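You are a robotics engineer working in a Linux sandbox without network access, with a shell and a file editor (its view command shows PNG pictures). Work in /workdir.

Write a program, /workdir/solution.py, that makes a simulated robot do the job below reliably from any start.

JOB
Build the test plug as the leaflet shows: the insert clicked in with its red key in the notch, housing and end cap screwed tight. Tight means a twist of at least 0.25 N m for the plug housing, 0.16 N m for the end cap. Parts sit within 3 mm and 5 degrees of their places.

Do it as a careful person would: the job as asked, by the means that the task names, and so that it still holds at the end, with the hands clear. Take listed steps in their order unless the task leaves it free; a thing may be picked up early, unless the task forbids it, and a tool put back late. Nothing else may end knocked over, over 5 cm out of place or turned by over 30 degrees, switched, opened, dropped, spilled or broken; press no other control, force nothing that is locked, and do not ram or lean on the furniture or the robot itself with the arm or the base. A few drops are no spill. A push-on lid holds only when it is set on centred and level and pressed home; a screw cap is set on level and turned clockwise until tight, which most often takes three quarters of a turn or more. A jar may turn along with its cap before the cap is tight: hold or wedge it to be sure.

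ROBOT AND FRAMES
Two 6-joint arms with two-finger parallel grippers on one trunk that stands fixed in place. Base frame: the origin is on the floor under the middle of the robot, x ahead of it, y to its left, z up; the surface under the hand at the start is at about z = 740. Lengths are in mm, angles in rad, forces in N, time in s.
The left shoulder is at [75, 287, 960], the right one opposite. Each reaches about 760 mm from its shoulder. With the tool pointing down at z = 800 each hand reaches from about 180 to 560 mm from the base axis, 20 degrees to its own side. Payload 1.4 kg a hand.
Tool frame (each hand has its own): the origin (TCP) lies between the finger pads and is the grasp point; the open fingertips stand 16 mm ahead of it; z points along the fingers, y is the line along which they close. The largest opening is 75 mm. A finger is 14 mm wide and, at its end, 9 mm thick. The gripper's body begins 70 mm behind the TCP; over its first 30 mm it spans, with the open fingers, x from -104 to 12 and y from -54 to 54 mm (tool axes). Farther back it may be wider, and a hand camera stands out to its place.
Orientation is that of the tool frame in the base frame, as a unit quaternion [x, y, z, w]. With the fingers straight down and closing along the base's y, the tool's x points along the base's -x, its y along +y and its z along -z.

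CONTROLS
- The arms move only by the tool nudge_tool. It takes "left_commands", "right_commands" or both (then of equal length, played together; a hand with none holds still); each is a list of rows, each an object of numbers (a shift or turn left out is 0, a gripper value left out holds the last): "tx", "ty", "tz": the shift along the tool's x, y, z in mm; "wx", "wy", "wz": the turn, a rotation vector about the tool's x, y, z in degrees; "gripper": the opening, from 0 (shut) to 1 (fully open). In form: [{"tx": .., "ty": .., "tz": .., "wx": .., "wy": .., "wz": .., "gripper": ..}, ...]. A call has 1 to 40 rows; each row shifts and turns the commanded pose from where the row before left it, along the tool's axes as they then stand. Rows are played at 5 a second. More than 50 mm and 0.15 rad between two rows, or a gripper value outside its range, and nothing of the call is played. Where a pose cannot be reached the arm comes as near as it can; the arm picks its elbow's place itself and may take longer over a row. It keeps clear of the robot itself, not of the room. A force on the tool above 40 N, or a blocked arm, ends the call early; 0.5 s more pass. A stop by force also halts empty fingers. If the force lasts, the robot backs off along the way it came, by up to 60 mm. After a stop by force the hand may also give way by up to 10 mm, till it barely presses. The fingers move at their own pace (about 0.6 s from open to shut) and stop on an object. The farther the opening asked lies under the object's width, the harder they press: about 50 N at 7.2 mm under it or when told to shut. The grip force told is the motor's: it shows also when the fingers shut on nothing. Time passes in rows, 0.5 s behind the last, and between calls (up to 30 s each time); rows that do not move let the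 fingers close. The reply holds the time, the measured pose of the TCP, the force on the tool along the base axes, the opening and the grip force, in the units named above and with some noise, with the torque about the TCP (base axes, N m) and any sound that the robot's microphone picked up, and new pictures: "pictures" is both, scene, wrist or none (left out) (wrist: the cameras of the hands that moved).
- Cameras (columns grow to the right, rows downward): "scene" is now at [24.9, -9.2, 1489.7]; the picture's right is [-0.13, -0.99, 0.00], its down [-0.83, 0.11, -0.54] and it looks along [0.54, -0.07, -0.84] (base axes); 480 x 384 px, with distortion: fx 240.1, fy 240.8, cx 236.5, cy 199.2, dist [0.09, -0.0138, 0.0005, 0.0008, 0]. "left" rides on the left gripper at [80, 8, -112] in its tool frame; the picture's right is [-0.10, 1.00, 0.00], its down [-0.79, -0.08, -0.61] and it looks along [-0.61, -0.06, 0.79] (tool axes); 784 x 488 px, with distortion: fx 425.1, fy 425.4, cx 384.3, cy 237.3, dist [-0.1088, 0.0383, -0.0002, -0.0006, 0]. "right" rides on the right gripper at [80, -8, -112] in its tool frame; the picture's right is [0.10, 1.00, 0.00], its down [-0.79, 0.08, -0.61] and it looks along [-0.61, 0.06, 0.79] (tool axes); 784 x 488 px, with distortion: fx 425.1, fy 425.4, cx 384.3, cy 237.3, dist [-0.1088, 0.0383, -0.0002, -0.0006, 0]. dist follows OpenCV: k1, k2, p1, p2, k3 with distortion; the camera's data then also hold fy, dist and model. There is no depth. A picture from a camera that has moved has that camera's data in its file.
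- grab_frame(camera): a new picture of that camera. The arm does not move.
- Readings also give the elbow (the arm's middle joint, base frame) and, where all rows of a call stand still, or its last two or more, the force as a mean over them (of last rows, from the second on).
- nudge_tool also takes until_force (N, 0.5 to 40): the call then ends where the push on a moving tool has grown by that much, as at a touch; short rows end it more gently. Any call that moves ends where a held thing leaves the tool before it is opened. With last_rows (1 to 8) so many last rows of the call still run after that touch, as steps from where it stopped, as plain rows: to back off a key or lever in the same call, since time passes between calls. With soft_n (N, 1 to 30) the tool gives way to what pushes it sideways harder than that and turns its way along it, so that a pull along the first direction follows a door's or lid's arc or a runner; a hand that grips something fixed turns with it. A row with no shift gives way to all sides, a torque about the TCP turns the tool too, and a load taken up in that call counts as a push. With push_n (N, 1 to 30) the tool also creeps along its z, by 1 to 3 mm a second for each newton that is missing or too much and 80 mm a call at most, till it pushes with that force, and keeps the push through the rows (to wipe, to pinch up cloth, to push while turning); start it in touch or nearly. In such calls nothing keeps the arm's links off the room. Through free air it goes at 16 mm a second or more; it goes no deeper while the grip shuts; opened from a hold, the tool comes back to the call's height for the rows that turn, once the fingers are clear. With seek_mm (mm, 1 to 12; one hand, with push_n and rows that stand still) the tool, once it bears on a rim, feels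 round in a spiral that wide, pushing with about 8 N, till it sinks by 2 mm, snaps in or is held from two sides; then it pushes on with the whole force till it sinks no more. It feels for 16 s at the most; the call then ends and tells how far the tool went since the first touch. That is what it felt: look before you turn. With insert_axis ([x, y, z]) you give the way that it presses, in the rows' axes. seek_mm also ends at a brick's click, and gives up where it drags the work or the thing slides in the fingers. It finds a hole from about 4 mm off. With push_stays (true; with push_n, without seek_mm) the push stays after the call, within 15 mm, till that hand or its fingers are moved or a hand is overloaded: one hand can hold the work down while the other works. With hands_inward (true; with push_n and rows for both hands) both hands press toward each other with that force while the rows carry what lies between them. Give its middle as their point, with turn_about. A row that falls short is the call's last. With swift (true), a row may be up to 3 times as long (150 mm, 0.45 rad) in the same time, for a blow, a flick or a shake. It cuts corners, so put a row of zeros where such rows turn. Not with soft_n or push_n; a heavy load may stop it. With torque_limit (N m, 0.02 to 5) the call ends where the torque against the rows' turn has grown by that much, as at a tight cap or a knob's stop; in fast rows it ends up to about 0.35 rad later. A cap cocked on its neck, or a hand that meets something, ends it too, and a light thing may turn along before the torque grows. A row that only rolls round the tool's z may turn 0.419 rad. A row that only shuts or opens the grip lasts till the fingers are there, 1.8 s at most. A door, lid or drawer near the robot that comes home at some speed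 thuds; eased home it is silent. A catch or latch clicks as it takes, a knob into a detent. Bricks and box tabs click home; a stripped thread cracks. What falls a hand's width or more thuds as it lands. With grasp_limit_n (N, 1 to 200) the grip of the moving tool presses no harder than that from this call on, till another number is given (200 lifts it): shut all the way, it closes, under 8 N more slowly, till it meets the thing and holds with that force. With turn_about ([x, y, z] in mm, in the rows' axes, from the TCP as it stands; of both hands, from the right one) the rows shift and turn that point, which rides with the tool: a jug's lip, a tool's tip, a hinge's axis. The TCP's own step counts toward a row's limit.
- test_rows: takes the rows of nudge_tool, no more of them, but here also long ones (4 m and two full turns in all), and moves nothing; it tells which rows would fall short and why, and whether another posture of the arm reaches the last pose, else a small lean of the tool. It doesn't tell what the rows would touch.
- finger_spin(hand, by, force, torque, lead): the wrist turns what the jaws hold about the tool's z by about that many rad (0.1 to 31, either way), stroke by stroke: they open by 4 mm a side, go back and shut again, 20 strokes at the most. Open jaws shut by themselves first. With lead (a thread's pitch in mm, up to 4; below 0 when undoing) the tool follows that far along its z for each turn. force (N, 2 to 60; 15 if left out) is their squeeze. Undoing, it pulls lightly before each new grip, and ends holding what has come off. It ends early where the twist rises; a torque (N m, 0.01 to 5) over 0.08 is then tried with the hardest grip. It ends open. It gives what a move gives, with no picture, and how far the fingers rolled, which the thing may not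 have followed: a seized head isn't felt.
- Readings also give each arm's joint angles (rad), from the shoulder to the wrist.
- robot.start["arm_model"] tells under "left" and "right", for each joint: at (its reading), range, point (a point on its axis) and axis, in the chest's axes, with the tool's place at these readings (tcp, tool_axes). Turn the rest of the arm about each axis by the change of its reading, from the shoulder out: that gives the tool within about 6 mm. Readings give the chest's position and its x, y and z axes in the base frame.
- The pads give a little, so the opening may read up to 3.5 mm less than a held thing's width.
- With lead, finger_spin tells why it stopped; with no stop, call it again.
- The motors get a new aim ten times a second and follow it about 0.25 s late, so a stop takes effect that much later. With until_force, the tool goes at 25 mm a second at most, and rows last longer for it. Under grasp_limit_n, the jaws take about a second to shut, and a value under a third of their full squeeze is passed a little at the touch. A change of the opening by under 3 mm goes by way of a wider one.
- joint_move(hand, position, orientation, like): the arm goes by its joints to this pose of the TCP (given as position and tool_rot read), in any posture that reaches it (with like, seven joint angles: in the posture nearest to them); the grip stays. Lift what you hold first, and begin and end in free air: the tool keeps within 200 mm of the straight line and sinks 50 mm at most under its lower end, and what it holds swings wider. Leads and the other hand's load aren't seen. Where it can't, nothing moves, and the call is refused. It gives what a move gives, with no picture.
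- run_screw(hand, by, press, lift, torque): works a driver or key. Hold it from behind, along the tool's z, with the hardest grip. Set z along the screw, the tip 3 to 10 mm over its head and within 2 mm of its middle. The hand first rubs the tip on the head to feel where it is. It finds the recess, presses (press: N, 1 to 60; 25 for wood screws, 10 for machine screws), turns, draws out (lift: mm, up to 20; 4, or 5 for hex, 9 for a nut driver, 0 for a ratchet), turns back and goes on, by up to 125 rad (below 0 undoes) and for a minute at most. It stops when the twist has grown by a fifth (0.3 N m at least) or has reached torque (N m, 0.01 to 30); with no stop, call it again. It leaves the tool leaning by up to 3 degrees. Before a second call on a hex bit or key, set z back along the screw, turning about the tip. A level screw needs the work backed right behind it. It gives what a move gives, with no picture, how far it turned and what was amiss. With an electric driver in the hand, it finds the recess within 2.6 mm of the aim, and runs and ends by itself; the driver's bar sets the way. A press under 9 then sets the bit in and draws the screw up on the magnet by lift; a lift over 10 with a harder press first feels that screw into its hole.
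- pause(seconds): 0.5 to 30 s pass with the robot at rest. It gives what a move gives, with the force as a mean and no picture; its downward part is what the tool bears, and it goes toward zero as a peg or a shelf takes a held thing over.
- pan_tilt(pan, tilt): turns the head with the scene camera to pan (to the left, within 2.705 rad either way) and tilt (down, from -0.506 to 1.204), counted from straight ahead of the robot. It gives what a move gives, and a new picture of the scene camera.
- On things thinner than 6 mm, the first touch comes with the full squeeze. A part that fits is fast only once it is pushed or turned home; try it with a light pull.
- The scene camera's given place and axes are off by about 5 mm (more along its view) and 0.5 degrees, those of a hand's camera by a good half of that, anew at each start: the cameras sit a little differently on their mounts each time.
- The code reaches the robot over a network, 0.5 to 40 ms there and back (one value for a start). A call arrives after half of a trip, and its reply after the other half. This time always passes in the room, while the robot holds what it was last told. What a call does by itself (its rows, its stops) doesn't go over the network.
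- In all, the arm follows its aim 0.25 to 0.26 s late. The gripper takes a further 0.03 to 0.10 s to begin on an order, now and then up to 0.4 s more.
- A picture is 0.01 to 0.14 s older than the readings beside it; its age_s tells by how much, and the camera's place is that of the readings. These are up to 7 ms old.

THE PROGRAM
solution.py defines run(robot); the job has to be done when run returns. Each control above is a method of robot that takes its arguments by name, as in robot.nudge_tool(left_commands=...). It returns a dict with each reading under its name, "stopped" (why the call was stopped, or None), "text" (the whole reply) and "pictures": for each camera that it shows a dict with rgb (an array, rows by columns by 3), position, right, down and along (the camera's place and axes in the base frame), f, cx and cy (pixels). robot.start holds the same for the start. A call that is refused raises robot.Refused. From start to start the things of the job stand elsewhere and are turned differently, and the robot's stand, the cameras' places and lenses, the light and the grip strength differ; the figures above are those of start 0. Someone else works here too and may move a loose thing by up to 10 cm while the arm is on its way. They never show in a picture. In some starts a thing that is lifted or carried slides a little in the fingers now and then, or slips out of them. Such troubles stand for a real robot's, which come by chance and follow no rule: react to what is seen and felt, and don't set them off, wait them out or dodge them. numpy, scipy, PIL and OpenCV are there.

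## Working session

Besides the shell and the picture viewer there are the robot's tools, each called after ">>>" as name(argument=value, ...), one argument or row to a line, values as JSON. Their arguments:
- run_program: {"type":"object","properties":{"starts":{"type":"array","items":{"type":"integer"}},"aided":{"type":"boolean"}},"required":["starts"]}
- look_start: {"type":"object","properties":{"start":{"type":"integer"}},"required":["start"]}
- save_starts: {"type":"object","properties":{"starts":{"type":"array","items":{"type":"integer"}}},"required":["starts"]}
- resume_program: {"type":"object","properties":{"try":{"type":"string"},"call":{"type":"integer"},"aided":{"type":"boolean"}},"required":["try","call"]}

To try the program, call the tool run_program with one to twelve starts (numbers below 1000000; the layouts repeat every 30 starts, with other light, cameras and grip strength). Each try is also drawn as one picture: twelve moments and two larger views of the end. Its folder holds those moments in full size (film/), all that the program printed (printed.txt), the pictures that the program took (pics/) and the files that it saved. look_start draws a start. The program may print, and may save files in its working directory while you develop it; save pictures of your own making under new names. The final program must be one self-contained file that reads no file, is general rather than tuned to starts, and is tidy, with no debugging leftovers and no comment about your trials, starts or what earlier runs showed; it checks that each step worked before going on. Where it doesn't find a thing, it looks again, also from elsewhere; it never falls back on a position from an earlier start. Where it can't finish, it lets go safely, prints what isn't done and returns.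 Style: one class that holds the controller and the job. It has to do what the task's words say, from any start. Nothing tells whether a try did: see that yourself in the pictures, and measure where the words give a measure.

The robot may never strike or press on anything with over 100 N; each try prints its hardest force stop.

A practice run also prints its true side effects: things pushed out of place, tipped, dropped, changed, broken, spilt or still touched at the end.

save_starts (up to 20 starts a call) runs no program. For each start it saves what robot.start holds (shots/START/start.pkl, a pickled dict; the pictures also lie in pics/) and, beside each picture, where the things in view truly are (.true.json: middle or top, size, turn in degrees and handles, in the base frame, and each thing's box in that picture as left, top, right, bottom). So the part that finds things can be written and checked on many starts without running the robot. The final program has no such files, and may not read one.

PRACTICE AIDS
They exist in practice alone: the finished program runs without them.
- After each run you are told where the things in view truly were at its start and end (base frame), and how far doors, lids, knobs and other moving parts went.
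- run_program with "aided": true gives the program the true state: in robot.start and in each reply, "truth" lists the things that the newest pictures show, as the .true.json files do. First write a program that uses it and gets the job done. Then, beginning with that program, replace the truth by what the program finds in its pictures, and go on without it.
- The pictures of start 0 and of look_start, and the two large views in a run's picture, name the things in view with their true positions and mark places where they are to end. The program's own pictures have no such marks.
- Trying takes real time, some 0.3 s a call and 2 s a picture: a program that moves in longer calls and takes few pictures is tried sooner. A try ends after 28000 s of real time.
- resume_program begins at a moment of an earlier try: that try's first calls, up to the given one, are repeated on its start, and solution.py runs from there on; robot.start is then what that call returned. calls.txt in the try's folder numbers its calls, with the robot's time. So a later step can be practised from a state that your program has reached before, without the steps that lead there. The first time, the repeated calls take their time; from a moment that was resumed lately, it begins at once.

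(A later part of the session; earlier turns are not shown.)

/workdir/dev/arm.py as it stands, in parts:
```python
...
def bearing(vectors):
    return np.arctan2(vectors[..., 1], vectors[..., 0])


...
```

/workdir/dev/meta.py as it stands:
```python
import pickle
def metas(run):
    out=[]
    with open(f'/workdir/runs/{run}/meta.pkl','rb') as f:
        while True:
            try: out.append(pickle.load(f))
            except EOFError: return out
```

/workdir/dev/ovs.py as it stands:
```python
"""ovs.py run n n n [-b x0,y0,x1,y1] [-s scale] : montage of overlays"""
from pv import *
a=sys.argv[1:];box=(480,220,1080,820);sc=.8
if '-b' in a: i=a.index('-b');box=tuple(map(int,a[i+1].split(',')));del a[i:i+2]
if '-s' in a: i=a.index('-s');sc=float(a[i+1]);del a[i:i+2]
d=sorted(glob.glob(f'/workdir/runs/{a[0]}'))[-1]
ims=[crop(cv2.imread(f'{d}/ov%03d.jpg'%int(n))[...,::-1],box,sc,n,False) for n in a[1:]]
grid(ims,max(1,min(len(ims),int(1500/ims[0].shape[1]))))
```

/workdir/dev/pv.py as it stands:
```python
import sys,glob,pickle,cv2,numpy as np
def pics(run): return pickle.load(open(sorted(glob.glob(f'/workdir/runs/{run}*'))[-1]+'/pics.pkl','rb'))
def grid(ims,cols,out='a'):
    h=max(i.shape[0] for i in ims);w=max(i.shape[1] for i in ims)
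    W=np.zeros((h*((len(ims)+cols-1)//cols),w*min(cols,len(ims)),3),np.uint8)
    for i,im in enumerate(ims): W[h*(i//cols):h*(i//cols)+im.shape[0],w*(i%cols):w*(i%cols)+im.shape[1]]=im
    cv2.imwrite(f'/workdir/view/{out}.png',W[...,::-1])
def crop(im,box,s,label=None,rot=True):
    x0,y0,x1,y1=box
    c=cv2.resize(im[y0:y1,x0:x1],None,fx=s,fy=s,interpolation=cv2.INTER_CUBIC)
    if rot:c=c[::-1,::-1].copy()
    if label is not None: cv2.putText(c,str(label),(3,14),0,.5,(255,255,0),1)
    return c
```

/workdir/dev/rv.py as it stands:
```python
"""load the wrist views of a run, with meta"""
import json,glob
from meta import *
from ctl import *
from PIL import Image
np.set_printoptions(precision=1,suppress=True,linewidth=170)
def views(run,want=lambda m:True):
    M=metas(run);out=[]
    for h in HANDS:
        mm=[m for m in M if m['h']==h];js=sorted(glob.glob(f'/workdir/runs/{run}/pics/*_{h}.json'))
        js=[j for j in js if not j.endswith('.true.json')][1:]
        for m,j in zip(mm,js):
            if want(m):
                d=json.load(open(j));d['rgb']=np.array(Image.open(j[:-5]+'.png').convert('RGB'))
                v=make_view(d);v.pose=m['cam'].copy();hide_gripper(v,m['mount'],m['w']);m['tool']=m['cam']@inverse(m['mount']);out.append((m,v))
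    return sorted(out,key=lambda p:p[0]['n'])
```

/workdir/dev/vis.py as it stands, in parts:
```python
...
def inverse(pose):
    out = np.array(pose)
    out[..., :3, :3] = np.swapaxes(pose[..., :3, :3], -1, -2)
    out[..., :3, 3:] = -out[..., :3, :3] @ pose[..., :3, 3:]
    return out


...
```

```bash
cd /workdir; grep -A28 "plan ring" runs/043_start5/out.txt | head -36 | cut -c1-110; grep -A14 "plan ring" runs/043_start22/out.txt | head -22| cut -c1-110
```

```text
25 plan ring 0.0 right az 330 tilt 0 
27 pick ring r r 0.68/1.00 [ 524.1 -180.9  754.2] [0.4 0.5] 
29 pick ring r r 0.65/1.00 [ 523.9 -181.2  753.8] [0.3 0.8] 
31 pick ring r r 0.59/1.00 [ 523.8 -180.7  753.5] [-0.   0.6] 
35    at [-3.6 -0.1 99.5] [3.  2.4]   h0.77/0.80 f0.83/0.54 G [ 1.4 -0.1  8.6]
37    at [ 1.3 -1.1 79.8] [0.1 0. ]   h0.76/0.80 f0.85/0.52 G [ 1.4 -0.1  8.7]
39    at [-0.2  0.4 78.4] [0.5 0.4]   h0.74/0.80 f0.86/0.51 G [ 1.5 -0.1  8.5]
41    at [-0.7 -0.2 69.8] [ 0.5 -0.1]   h0.70/0.78 f0.85/0.51 G [ 1.8 -0.3  8.2]
44    at [ 0.2 -0.5 79. ] [-0.5 -0.4]   h0.74/0.80 f0.84/0.52 G [ 1.6 -0.1  8.4]
46    at [ 0.2 -0.5 69.6] [-0.6 -0.3]   h0.65/0.78 f0.84/0.52 G [ 1.6 -0.2  8.6]
49    at [ 1.5  0.4 74.5] [-0.1  0.3]   h0.75/0.80 f0.85/0.52 G [1.3 0.  8.9]
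51    at [ 0.1 -0.1 78.2] [-0.  -0.4]   h0.75/0.80 f0.85/0.52 G [ 1.4 -0.1  8.7]
53    at [ 1.1 -1.1 79.5] [ 0.1 -0.2]   h0.74/0.80 f0.85/0.52 G [ 1.4 -0.1  8.7]
55    at [-0.1 -0.9 69.6] [ 0.8 -0.2]   h0.62/0.79 f0.84/0.51 G [ 1.8 -0.2  8.3]
58    at [-1.6 -1.2 78.8] [0.2 0. ]   h0.73/0.80 f0.85/0.52 G [ 1.6 -0.1  8.5]
60    at [-0.2  0.9 77.5] [0.3 0.4]   h0.73/0.80 f0.86/0.52 G [ 1.5 -0.1  8.5]
62    at [ 0.3  2.2 73. ] [0.7 0.2]   h0.67/0.80 f0.84/0.51 G [ 1.5 -0.1  8.6]
65    at [ 0.4  0.8 77.3] [-0.2  0.4]   h0.74/0.80 f0.85/0.52 G [ 1.6 -0.1  8.4]
67    at [-0.1 -0.3 69.6] [-0.2  0.2]   h0.62/0.78 f0.85/0.51 G [ 1.8 -0.2  8.4]
70    at [-0.9  0.2 76.9] [ 0.1 -0.8]   h0.71/0.80 f0.84/0.52 G [ 1.7 -0.1  8.3]
72    at [ 0.2 -0.7 78.3] [ 0.3 -0.1]   h0.74/0.80 f0.85/0.52 G [ 1.7 -0.1  8.3]
74    at [-0.4 -1.  69.9] [ 0.4 -0.7]   h0.66/0.79 f0.84/0.51 G [ 1.8 -0.3  8.1]
77    at [ 1.7 -2.1 79.2] [-0.3  0. ]   h0.70/0.80 f0.85/0.53 G [ 1.7 -0.1  8.4]
79    at [ 1.1 -1.6 77.4] [-0.2  0. ]   h0.72/0.80 f0.85/0.53 G [ 1.6 -0.1  8.5]
81    at [ 2.3 -1.4 78.5] [-0.3  0.1]   h0.73/0.80 f0.85/0.53 G [ 1.5 -0.1  8.5]
83    at [ 2.7 -0.7 72.6] [2.1 0.1]   h0.71/0.80 f0.85/0.52 G [ 1.3 -0.1  8.7]
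86    at [-1.5  1.1 77.7] [ 2.6 -0.1]   h0.71/0.80 f0.85/0.52 G [ 1.6 -0.1  8.4]
88    at [-3.2  0.9 77.7] [-0.5 -0.1]   h0.74/0.80 f0.86/0.53 G [ 1.6 -0.1  8.4]
90    at [-1.6  1.1 77.8] [ 0.4 -0.2]   h0.70/0.80 f0.85/0.53 G [ 1.7 -0.1  8.4]
--
164 plan ring 2.7 right az 300 tilt 0 
166 pick ring r r 0.91/1.00 [ 366.9 -315.7  737.3] [0.4 0. ] 
168 pick ring r r 0.91/1.00 [ 367.6 -315.8  738.1] [0.3 0.4] 
170 pick ring r r 0.88/1.00 [ 367.3 -315.1  738.2] [0.5 0.2] 
178    at [-1.5 -0.1 95.4] [-1.   0.7]   h0.72/0.85 f0.77/0.61 G [ 0.7  0.1 15.9]
180    at [ 2.3  1.2 80.4] [ 0.6 -0.1]   h0.70/0.85 f0.79/0.57 G [ 0.9  0.1 15.7]
29 plan ring 0.0 left az 75 tilt 0 
31 pick ring l r 0.67/1.00 [521.5  92.8 753.1] [-0.2  0.2] 
33 pick ring l r 0.62/1.00 [522.5  93.9 752.7] [-0.6  0.8] 
35 pick ring l r 0.58/1.00 [522.5  94.  752.6] [0.4 0. ] 
39    at [-1.6 -3.  99.6] [-1.6 -7.3]   h0.87/0.80 f0.81/0.69 G [0.  0.2 8.1]
39 ERROR the left arm does not reach
== ring call 40 t 139 setbacks 1
42    at [ 3.2 -0.3 98.1] [-0.1 -0.3]   h0.80/0.80 f0.83/0.71 G [-0.   0.2  8. ]
44    at [-2.4 -0.6 77.3] [-0.7 -0.1]   h0.82/0.80 f0.84/0.69 G [0.  0.2 8. ]
46    at [ 0.2  0.5 78.3] [ 0.1 -0.1]   h0.81/0.80 f0.85/0.70 G [0.1 0.2 8. ]
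48    at [ 0.3  0.9 71.8] [0.3 0.1]   h0.71/0.80 f0.84/0.68 G [0.2 0.2 7.8]
51    at [-0.5  0.4 79.5] [ 0.  -0.1]   h0.81/0.80 f0.85/0.70 G [0.1 0.2 7.9]
53    at [ 0.1  0.6 71. ] [0.2 0.3]   h0.77/0.77 f0.85/0.68 G [0.1 0.2 7.9]
56    at [-0.3  0.4 77.1] [-0.  -0.4]   h0.81/0.80 f0.86/0.69 G [0.  0.2 8. ]
58    at [-0.2 -0.9 76.6] [0.1 0.3]   h0.78/0.80 f0.85/0.69 G [0.1 0.2 7.9]
--
102 plan ring 2.8 left az 30 tilt 0 
104 pick ring l r 0.90/1.00 [319.4  70.  738.4] [0.4 0.1] 
106 pick ring l r 0.88/1.00 [318.4  68.6 738.5] [0.5 0.3] 
108 pick ring l r 0.85/1.00 [318.5  69.2 738.8] [0.6 0.3] 
113    at [ 1.2  2.6 97.7] [ 0.5 -1. ]   h0.80/0.88 f0.82/0.74 G [ 0.6 -0.  16.3]
115    at [-2.3  0.1 79.2] [-1.   0.2]   h0.83/0.86 f0.85/0.69 G [ 0.8 -0.  16. ]
```

```bash
cd /workdir; rm -f view/a.png; python3 dev/ovs.py 043_start5 31 39 41 -b 560,330,1020,800 -s 1.05;  cat > /tmp/a.py <<'E'
import sys,re,collections;sys.path.insert(0,'/workdir/dev')
from rv import *
for run in ('043_start5','043_start22'):
  for m in metas(run):
    if 29<=m['n']<=48 and 'ring' in m['truth']: t=m['truth']['ring'];print(m['n'],t['centre'],t['tilt'],(m['cam']@inverse(m['mount']))[:3,3],m['w'])
E
python3 /tmp/a.py
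```

```text
29 [523.0, -170.0, 757.0] 0 [ 524.9 -179.8  793.6] 58.2
31 [523.0, -170.0, 757.0] 0 [ 524.  -181.9  765.4] 58.2
35 [426.0, -74.0, 844.0] 4 [428.8 -77.  851. ] 40.3
37 [424.0, -69.0, 825.0] 1 [427.4 -73.9 831.1] 40.3
39 [424.0, -72.0, 823.0] 1 [427.5 -75.7 829.4] 40.3
41 [424.0, -71.0, 814.0] 1 [427.9 -75.  820.4] 40.3
44 [424.0, -70.0, 824.0] 1 [427.5 -74.9 831.1] 40.3
46 [424.0, -70.0, 814.0] 1 [427.8 -74.4 820.5] 40.3
29 [523.0, 99.0, 757.0] 0 [512.6  73.2 844.6] 75.0
31 [523.0, 99.0, 757.0] 0 [520.5  94.1 815.1] 57.9
33 [523.0, 99.0, 757.0] 0 [524.1  93.7 790. ] 57.9
35 [523.0, 99.0, 757.0] 0 [521.8  94.5 765.4] 57.9
39 [424.0, 4.0, 845.0] 7 [422.2  -3.  851.4] 39.9
42 [422.0, -2.0, 843.0] 0 [421.2  -5.8 847.8] 39.9
44 [425.0, 2.0, 822.0] 1 [422.2  -4.5 827.8] 39.9
46 [424.0, 0.0, 823.0] 0 [422.5  -5.3 829.3] 39.9
48 [425.0, -1.0, 817.0] 0 [423.1  -5.3 821.9] 39.9
```

View /workdir/view/a.png

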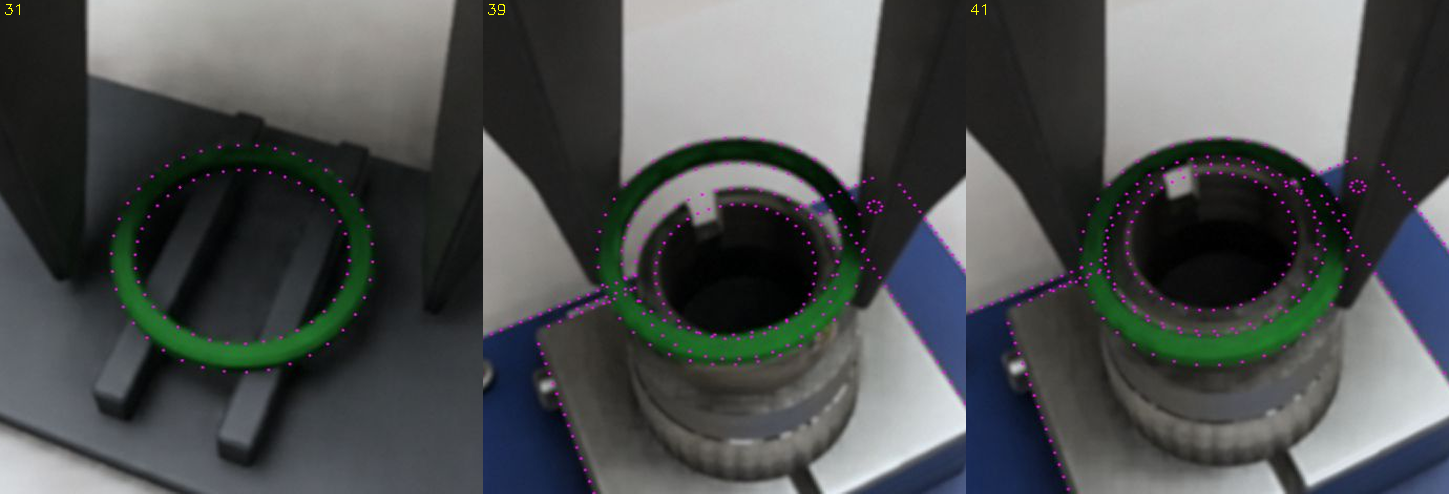

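```bash
cd /workdir; sed -n '/== housing call 218/,/== screw/p' runs/043_start22/out.txt | grep -v "pick\|twin\|exam" | cut -c1-110 | head -24;  sed -n '/== housing call 133/,/== housing call 194/p' runs/043_start8/out.txt | cut -c1-200 | head -14; sed -n '/== housing call 150/,/== screw/p' runs/043_start2/out.txt | cut -c1-200 | head -16; sed -n '/== screw/,/ERROR/p' runs/043_start0/out.txt | head -4
```

```text
== housing call 218 t 593 setbacks 0
222 plan housing 7.9 right az 15 tilt 40 ('PUT', array([506.4, -97.1, 771.7]))
237 plan housing 0.0 right az 315 tilt 0 
247    at [  3.1   3.4 128.2] [-0.9 -1. ]   h0.72/0.81 f0.79/0.56 G [ 0.9 -0.1 34.8]
249    at [  0.1   5.3 121.2] [1.3 3.9]   h0.71/0.81 f0.79/0.48 G [ 1.1 -0.2 34.7]
251    at [ -2.3  -8.8 111.4] [-0.7 -4.6]   h0.77/0.81 f0.85/0.40 G [ 1.  -0.2 34.6]
253    at [ -0.6  -2.8 111.7] [-0.6 -1.4]   h0.76/0.81 f0.85/0.40 G [ 1.  -0.2 34.7]
255    at [  2.3   7.6 114.3] [0.4 3.7]   h0.73/0.81 f0.78/0.48 G [ 1.  -0.2 34.7]
255 ERROR the housing could not be lined up
== housing call 256 t 696 setbacks 1
258    at [  0.5   7.  128.4] [-0.   3.4]   h0.74/0.81 f0.76/0.53 G [ 1.  -0.2 34.7]
260    at [ -0.8 -10.6 110.1] [-1.6 -3.5]   h0.75/0.81 f0.83/0.43 G [ 1.  -0.1 34.6]
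262    at [  0.3   7.  111.7] [0.1 0.6]   h0.73/0.81 f0.70/0.51 G [ 1.1 -0.2 34.7]
264    at [  1.1  -6.  111.7] [-0.6 -0.5]   h0.73/0.81 f0.83/0.42 G [ 1.  -0.1 34.7]
264 ERROR the housing could not be lined up
== housing call 271 t 733 setbacks 2
275 plan housing 0.1 right az 60 tilt 0 
285    at [  3.4   8.9 130. ] [-0.7  2.5]   h0.74/0.79 f0.72/0.60 G [ 0.6 -0.1 33.1]
287    at [  1.2  -9.8 112.1] [-0.1 -3.1]   h0.74/0.79 f0.82/0.43 G [ 0.6 -0.1 33.1]
289    at [ -1.1   7.3 116.2] [-0.2  3.4]   h0.74/0.79 f0.75/0.48 G [ 0.7 -0.1 33.1]
291    at [  2.3  -5.4 111.6] [ 1.5 -2.8]   h0.77/0.79 f0.83/0.41 G [ 0.6 -0.1 33. ]
291 ERROR the housing could not be lined up
== housing call 292 t 791 setbacks 3
294    at [  3.3  -6.8 124.2] [ 0.  -0.1]   h0.76/0.79 f0.64/0.59 G [ 0.4 -0.  33.1]
== housing call 133 t 374 setbacks 0
137 examine r h 0.82/1.00 [ 436.1 -218.4  739. ] [0.4 0.2] 
137 plan housing 2.3 right az 30 tilt 20 
139 pick housing r h 0.84/1.00 [ 436.9 -219.5  739.2] [0.3 0.3] 
141 pick housing r h 0.83/1.00 [ 437.  -219.2  739.1] [0.3 0.2] 
143 pick housing r h 0.83/1.00 [ 436.9 -217.6  739.3] [0.2 0.3] 
   ! 146 ['stopped in row 11 (right hand): the held thing left the tool; the commanded pose is now the measured one']
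146 ERROR the housing slipped out of the fingers
   ! 148 ['heard: thud, thud']
== housing call 148 t 409 setbacks 1
150 inspect r h 0.35/1.00 [422.   77.6 802.4] [0.9 1. ]  f0.82/0.56
150 inspect r h 0.58/1.00 [421.5  77.6 794.6] [-3.  -4.2] 
152 inspect r h 0.28/1.00 [421.5  78.6 804.9] [ 0.2 -1.2]  f0.79/0.48
152 inspect r h 0.56/1.00 [420.7  80.4 789.3] [-0.5  1.4] 
== housing call 150 t 432 setbacks 0
154 examine l h 0.73/1.00 [411.3 331.3 736.1] [ 1.3 -0.9] 
154 plan housing 0.0 left az 330 tilt 0 
156 pick housing l h 0.67/1.00 [410.9 330.7 737.5] [ 0.9 -0.7] 
158 pick housing l h 0.66/1.00 [411.1 330.6 738. ] [ 0.8 -0.9] 
160 pick housing l h 0.66/1.00 [410.7 330.7 738.4] [ 0.8 -0.9] 
   ! 163 ['stopped in row 10 (left hand): the held thing left the tool; the commanded pose is now the measured one']
163 ERROR the housing slipped out of the fingers
== housing call 165 t 469 setbacks 1
167 inspect l h 0.32/1.00 [424.8  68.7 803.2] [-1.  -1.4]  f0.82/0.56
167 inspect l h 0.51/1.00 [424.7  67.6 793.6] [-2.7 -0.9] 
169 inspect l h 0.26/1.00 [423.8  67.3 806.2] [-0.   2.2]  f0.86/0.50
169 inspect l h 0.56/1.00 [424.3  68.6 792.1] [2.2 1.3] 
171 inspect l h 0.28/1.00 [424.1  68.6 802.8] [ 0.6 -0.3]  f0.83/0.54
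171 inspect l h 0.57/1.00 [423.8  68.8 792.7] [-2.1  1.1] 
175 examine l h 0.80/1.00 [401.7 314.4 759.7] [-28.6 -49.7] 
== screw call 139 t 394
139 stroke left (np.int64(0), np.int64(20), np.int64(2)) 15
139 ERROR the left arm does not reach
== screw call 141 t 399
```

```bash
cd /workdir; sed -n 140,149p runs/043_start8/calls.txt; sed -n 158,164p runs/043_start2/calls.txt; cat > /tmp/a.py <<'E'
import sys,re,collections;sys.path.insert(0,'/workdir/dev')
from rv import *
for run,lo,hi in (('043_start8',139,160),('043_start2',156,180)):
  for m in metas(run):
    if lo<=m['n']<=hi: t=m['truth'].get('housing');print(m['n'],t and (t['centre'],t['tilt']),(m['cam']@inverse(m['mount']))[:3,3],m['w'])
E
python3 /tmp/a.py
```

```text
140 396.0 s nudge_tool
141 396.0 s grab_frame
142 399.1 s nudge_tool
143 399.1 s grab_frame
144 400.4 s nudge_tool
145 402.4 s nudge_tool
146 405.2 s nudge_tool
147 406.5 s nudge_tool
148 408.9 s nudge_tool
149 412.7 s nudge_tool
158 455.8 s grab_frame
159 459.0 s nudge_tool
160 459.0 s grab_frame
161 460.5 s nudge_tool
162 462.4 s nudge_tool
163 465.2 s nudge_tool
164 466.6 s nudge_tool
139 ([432.0, -226.0, 771.0], 0) [ 422.7 -226.3  819. ] 57.9
141 ([432.0, -226.0, 771.0], 0) [ 427.2 -224.6  791.7] 57.9
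143 ([432.0, -226.0, 771.0], 0) [ 433.4 -221.2  772.7] 57.9
150 ([-50.0, -539.0, 20.0], 103) [397.3  52.6 866.5] 74.6
152 ([-50.0, -539.0, 20.0], 103) [449.9  31.5 848.7] 74.6
155 ([-50.0, -539.0, 20.0], 103) [439.3 107.9 869.9] 74.9
159 None [ 353.7 -100.1  819.7] 74.9
156 ([412.0, 332.0, 771.0], 0) [412.4 331.4 819.5] 57.6
158 ([412.0, 332.0, 771.0], 0) [408.9 329.9 793.3] 57.6
160 ([412.0, 332.0, 771.0], 0) [411.  330.4 772.5] 57.6
167 ([386.0, 289.0, 761.0], 90) [398.7  43.5 870.3] 74.8
169 ([386.0, 289.0, 761.0], 90) [449.5  93.5 864.9] 74.8
171 ([386.0, 289.0, 761.0], 90) [393.9  85.9 862.2] 74.8
175 ([386.0, 289.0, 761.0], 90) [347.3 227.7 813. ] 74.8
177 ([386.0, 289.0, 761.0], 90) [376.5 271.7 808. ] 57.9
179 ([386.0, 289.0, 761.0], 90) [380.4 275.5 788.7] 57.9
```

```bash
cd /workdir; rm -f view/a.png; python3 dev/ovs.py 043_start22 253 255 -b 300,200,1250,976 -s 0.75;  cat > /tmp/a.py <<'E'
import sys,re,collections;sys.path.insert(0,'/workdir/dev')
from rv import *
for run,lo,hi in (('043_start22',247,264),):
  for m in metas(run):
    if lo<=m['n']<=hi: t=m['truth'].get('housing');print(m['n'],t and (t['centre'],t['tilt']),(m['cam']@inverse(m['mount']))[:3,3],np.degrees(bearing(m['fixture'][:3,0])))
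E
python3 /tmp/a.py
```

```text
247 ([425.0, -4.0, 901.0], 1) [423.1 -10.3 906. ] -135.7907771471228
249 ([423.0, 2.0, 891.0], 0) [423.1  -5.  895.5] -135.7907771471228
251 ([419.0, 8.0, 884.0], 4) [423.4  -5.8 892.4] -135.7907771471228
253 ([423.0, 2.0, 884.0], 1) [421.1  -3.3 889.1] -135.7907771471228
255 ([424.0, -2.0, 884.0], 0) [422.1  -6.3 889.5] -135.7907771471228
258 ([424.0, 0.0, 899.0], 0) [423.2  -6.2 903.6] -135.7907771471228
260 ([416.0, 8.0, 882.0], 3) [422.   -5.2 890. ] -135.7907771471228
262 ([423.0, -2.0, 884.0], 1) [423.9  -6.9 889.2] -135.7907771471228
264 ([418.0, 1.0, 884.0], 1) [422.7  -7.9 889.2] -135.7907771471228
```

View /workdir/view/a.png

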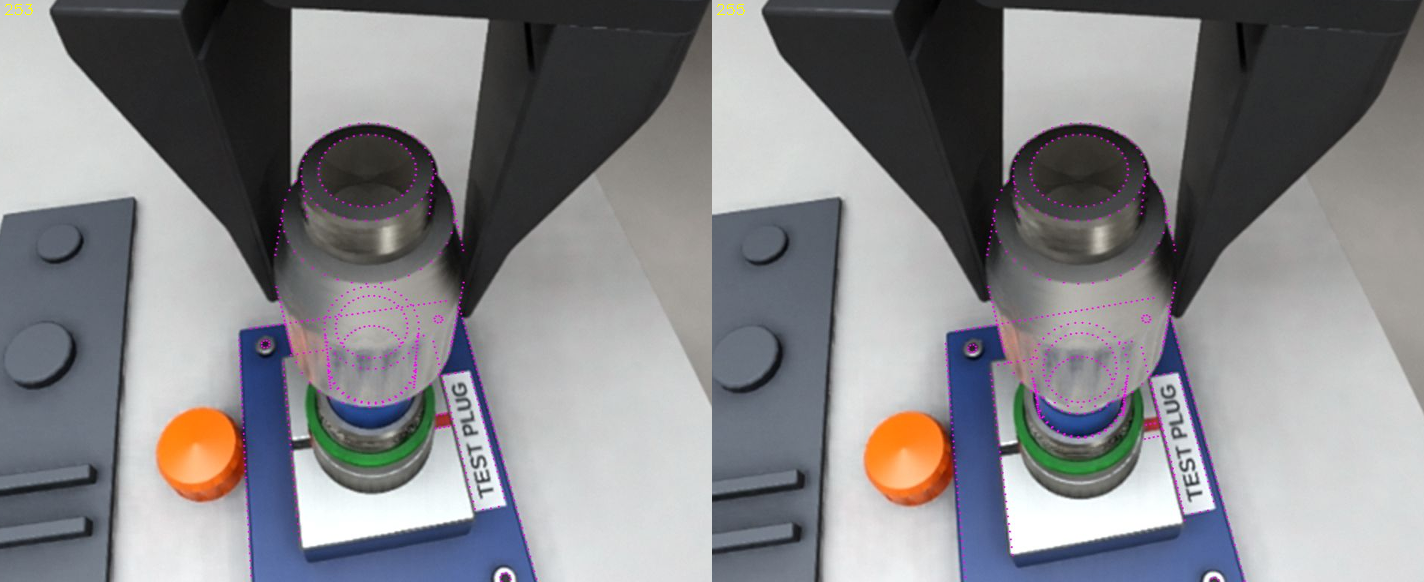

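```bash
cd /workdir; sed -n '/== insert call 41/,/== housing call 150/p' runs/043_start2/out.txt | grep -v "   at" | cut -c1-230 | head -32; for s in 17 22 2 8; do grep -h "turned" runs/043_start$s/out.txt | awk '{printf "%s ",$3} END{print ""}'; done; grep -h "torque" runs/043_start17/out.txt | grep -v '!' | cut -c1-80
```

```text
== insert call 41 t 121 setbacks 0
51 examine r i 0.79/1.00 [690.9 -83.2 739.1] [-0.5  0.4]  f0.79/0.98 f0.79/0.94 f0.83/1.00
51 plan insert 8.4 right az 255 tilt 50 ('PUT', array([342.9, 160.5, 782.2]))
53 pick insert r i 0.72/1.00 [690.2 -83.4 739.7] [-0.2  0.2] 
55 pick insert r i 0.69/1.00 [689.6 -82.5 739.2] [-0.3  0.1] 
57 pick insert r i 0.67/1.00 [689.6 -82.3 740.5] [-1.3  0.3] 
   ! 67 ["right hand out of reach, approached as far as the arm can: row 6 (row 6: the arm would meet the robot's body; short by 5.0 mm and 0.0 rad)"]
67 ERROR the right arm fell short
== insert call 69 t 207 setbacks 1
73 examine r i 0.83/1.00 [349.  158.3 741.6] [-0.2 -0.5]  h0.59/0.74
73 plan insert 0.7 left az 180 tilt 0 
76 pick insert l i 0.75/1.00 [347.5 153.6 738.4] [0.1 0. ] 
78 pick insert l i 0.75/1.00 [347.4 153.  739. ] [0.2 0.1] 
80 pick insert l i 0.70/1.00 [347.9 153.3 739.2] [-0.   0.1] 
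   ! 97 ['heard: snap']
101 inspect l i 0.65/1.00 [424.6  68.8 792.2] [-0.1  0.3]  f0.82/0.79
== sleeve call 101 t 292 setbacks 0
105 examine r s 0.79/1.00 [484.4  18.7 740.3] [0.3 0.1] 
105 twin r h 0.50/1.00 [493.9  73.3 762.7] [ -9.7 -56.3] 
105 plan sleeve 5.0 left az 315 tilt 10 
108 pick sleeve l s 0.66/1.00 [487.1  15.8 740.8] [-0.7  0.6] 
110 pick sleeve l s 0.59/1.00 [486.4  16.1 741.4] [-0.8  0.3] 
112 pick sleeve l s 0.50/1.00 [487.1  15.6 741.6] [-1.4  0.7] 
112 ERROR the sleeve is no longer where it was seen
== sleeve call 114 t 336 setbacks 1
118 examine r s 0.78/1.00 [484.5  18.1 740. ] [0.3 0. ] 
118 twin r h 0.50/1.00 [493.8  75.6 759.3] [ -9.2 -56.4] 
118 plan sleeve 5.5 left az 315 tilt 10 
121 pick sleeve l s 0.69/1.00 [487.1  16.6 741.1] [-0.7  0.6] 
123 pick sleeve l s 0.63/1.00 [486.6  17.1 741.7] [0.  0.7] 
125 pick sleeve l s 0.60/1.00 [486.5  17.3 742. ] [-0.6  0.1] 
150 inspect l s 0.73/1.00 [424.2  70.  831.3] [-0.   0.5]  f0.88/0.57
209.22 209.05 209.38 209.84 209.32 209.23 208.04 209.93 209.49 209.81 209.48 209.49 30.78 
224.26 224.1 224.66 224.01 224.08 224.26 102.03 224.55 224.76 224.18 224.22 188.29 
224.28 224.0 223.79 224.63 224.46 224.47 109.18 224.6 224.77 224.14 224.0 193.52 

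170 torque 192.28 [0.08, -0.12, 0.21]
171 torque 194.08 [0.16, -0.19, 0.27]
172 torque 196.74 [-0.08, 0.07, 0.36]
173 torque 198.6 [0.03, -0.04, 0.41]
174 torque 202.04 [0.18, -0.31, 0.26]
175 torque 204.1 [-0.01, -0.02, 0.38]
176 torque 206.07 [0.06, 0.03, 0.47]
177 torque 208.04 [0.12, -0.16, 0.58]
254 torque 29.95 [0.1, -0.06, 0.25]
255 torque 30.78 [-0.02, 0.2, 0.51]
```

```bash
cd /workdir; wc -l dev/*.py | tail -50
```

```text
   767 dev/ctl_v1.py
   834 dev/ctl_v2.py
    24 dev/d036.py
    11 dev/data.py
    22 dev/dbg.py
     9 dev/edlib.py
    13 dev/envelope.py
   166 dev/exp.py
    44 dev/fing.py
    41 dev/fixshape.py
    42 dev/full.py
    28 dev/geo.py
    21 dev/jo.py
    22 dev/jo2.py
    29 dev/kin.py
    12 dev/looks.py
     7 dev/meta.py
    27 dev/mont.py
    64 dev/near.py
    54 dev/near_v1.py
    10 dev/ov.py
     8 dev/ovs.py
    36 dev/parts.py
    12 dev/plant.py
    22 dev/plant2.py
    16 dev/plant3.py
    20 dev/plant4.py
    17 dev/probe.py
    11 dev/prof.py
    13 dev/pv.py
    29 dev/ringcal.py
    41 dev/room.py
    16 dev/rv.py
   182 dev/scene.py
    52 dev/shape.py
    23 dev/sm.py
    15 dev/summ.py
    15 dev/t036.py
     8 dev/t1.py
    14 dev/t2.py
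    19 dev/tnear.py
    29 dev/tplan.py
    19 dev/tscene.py
    12 dev/tscene2.py
    12 dev/tscene3.py
   445 dev/vis.py
   376 dev/vis_old.py
   400 dev/vis_v1.py
    13 dev/z1.py
  5345 total
```

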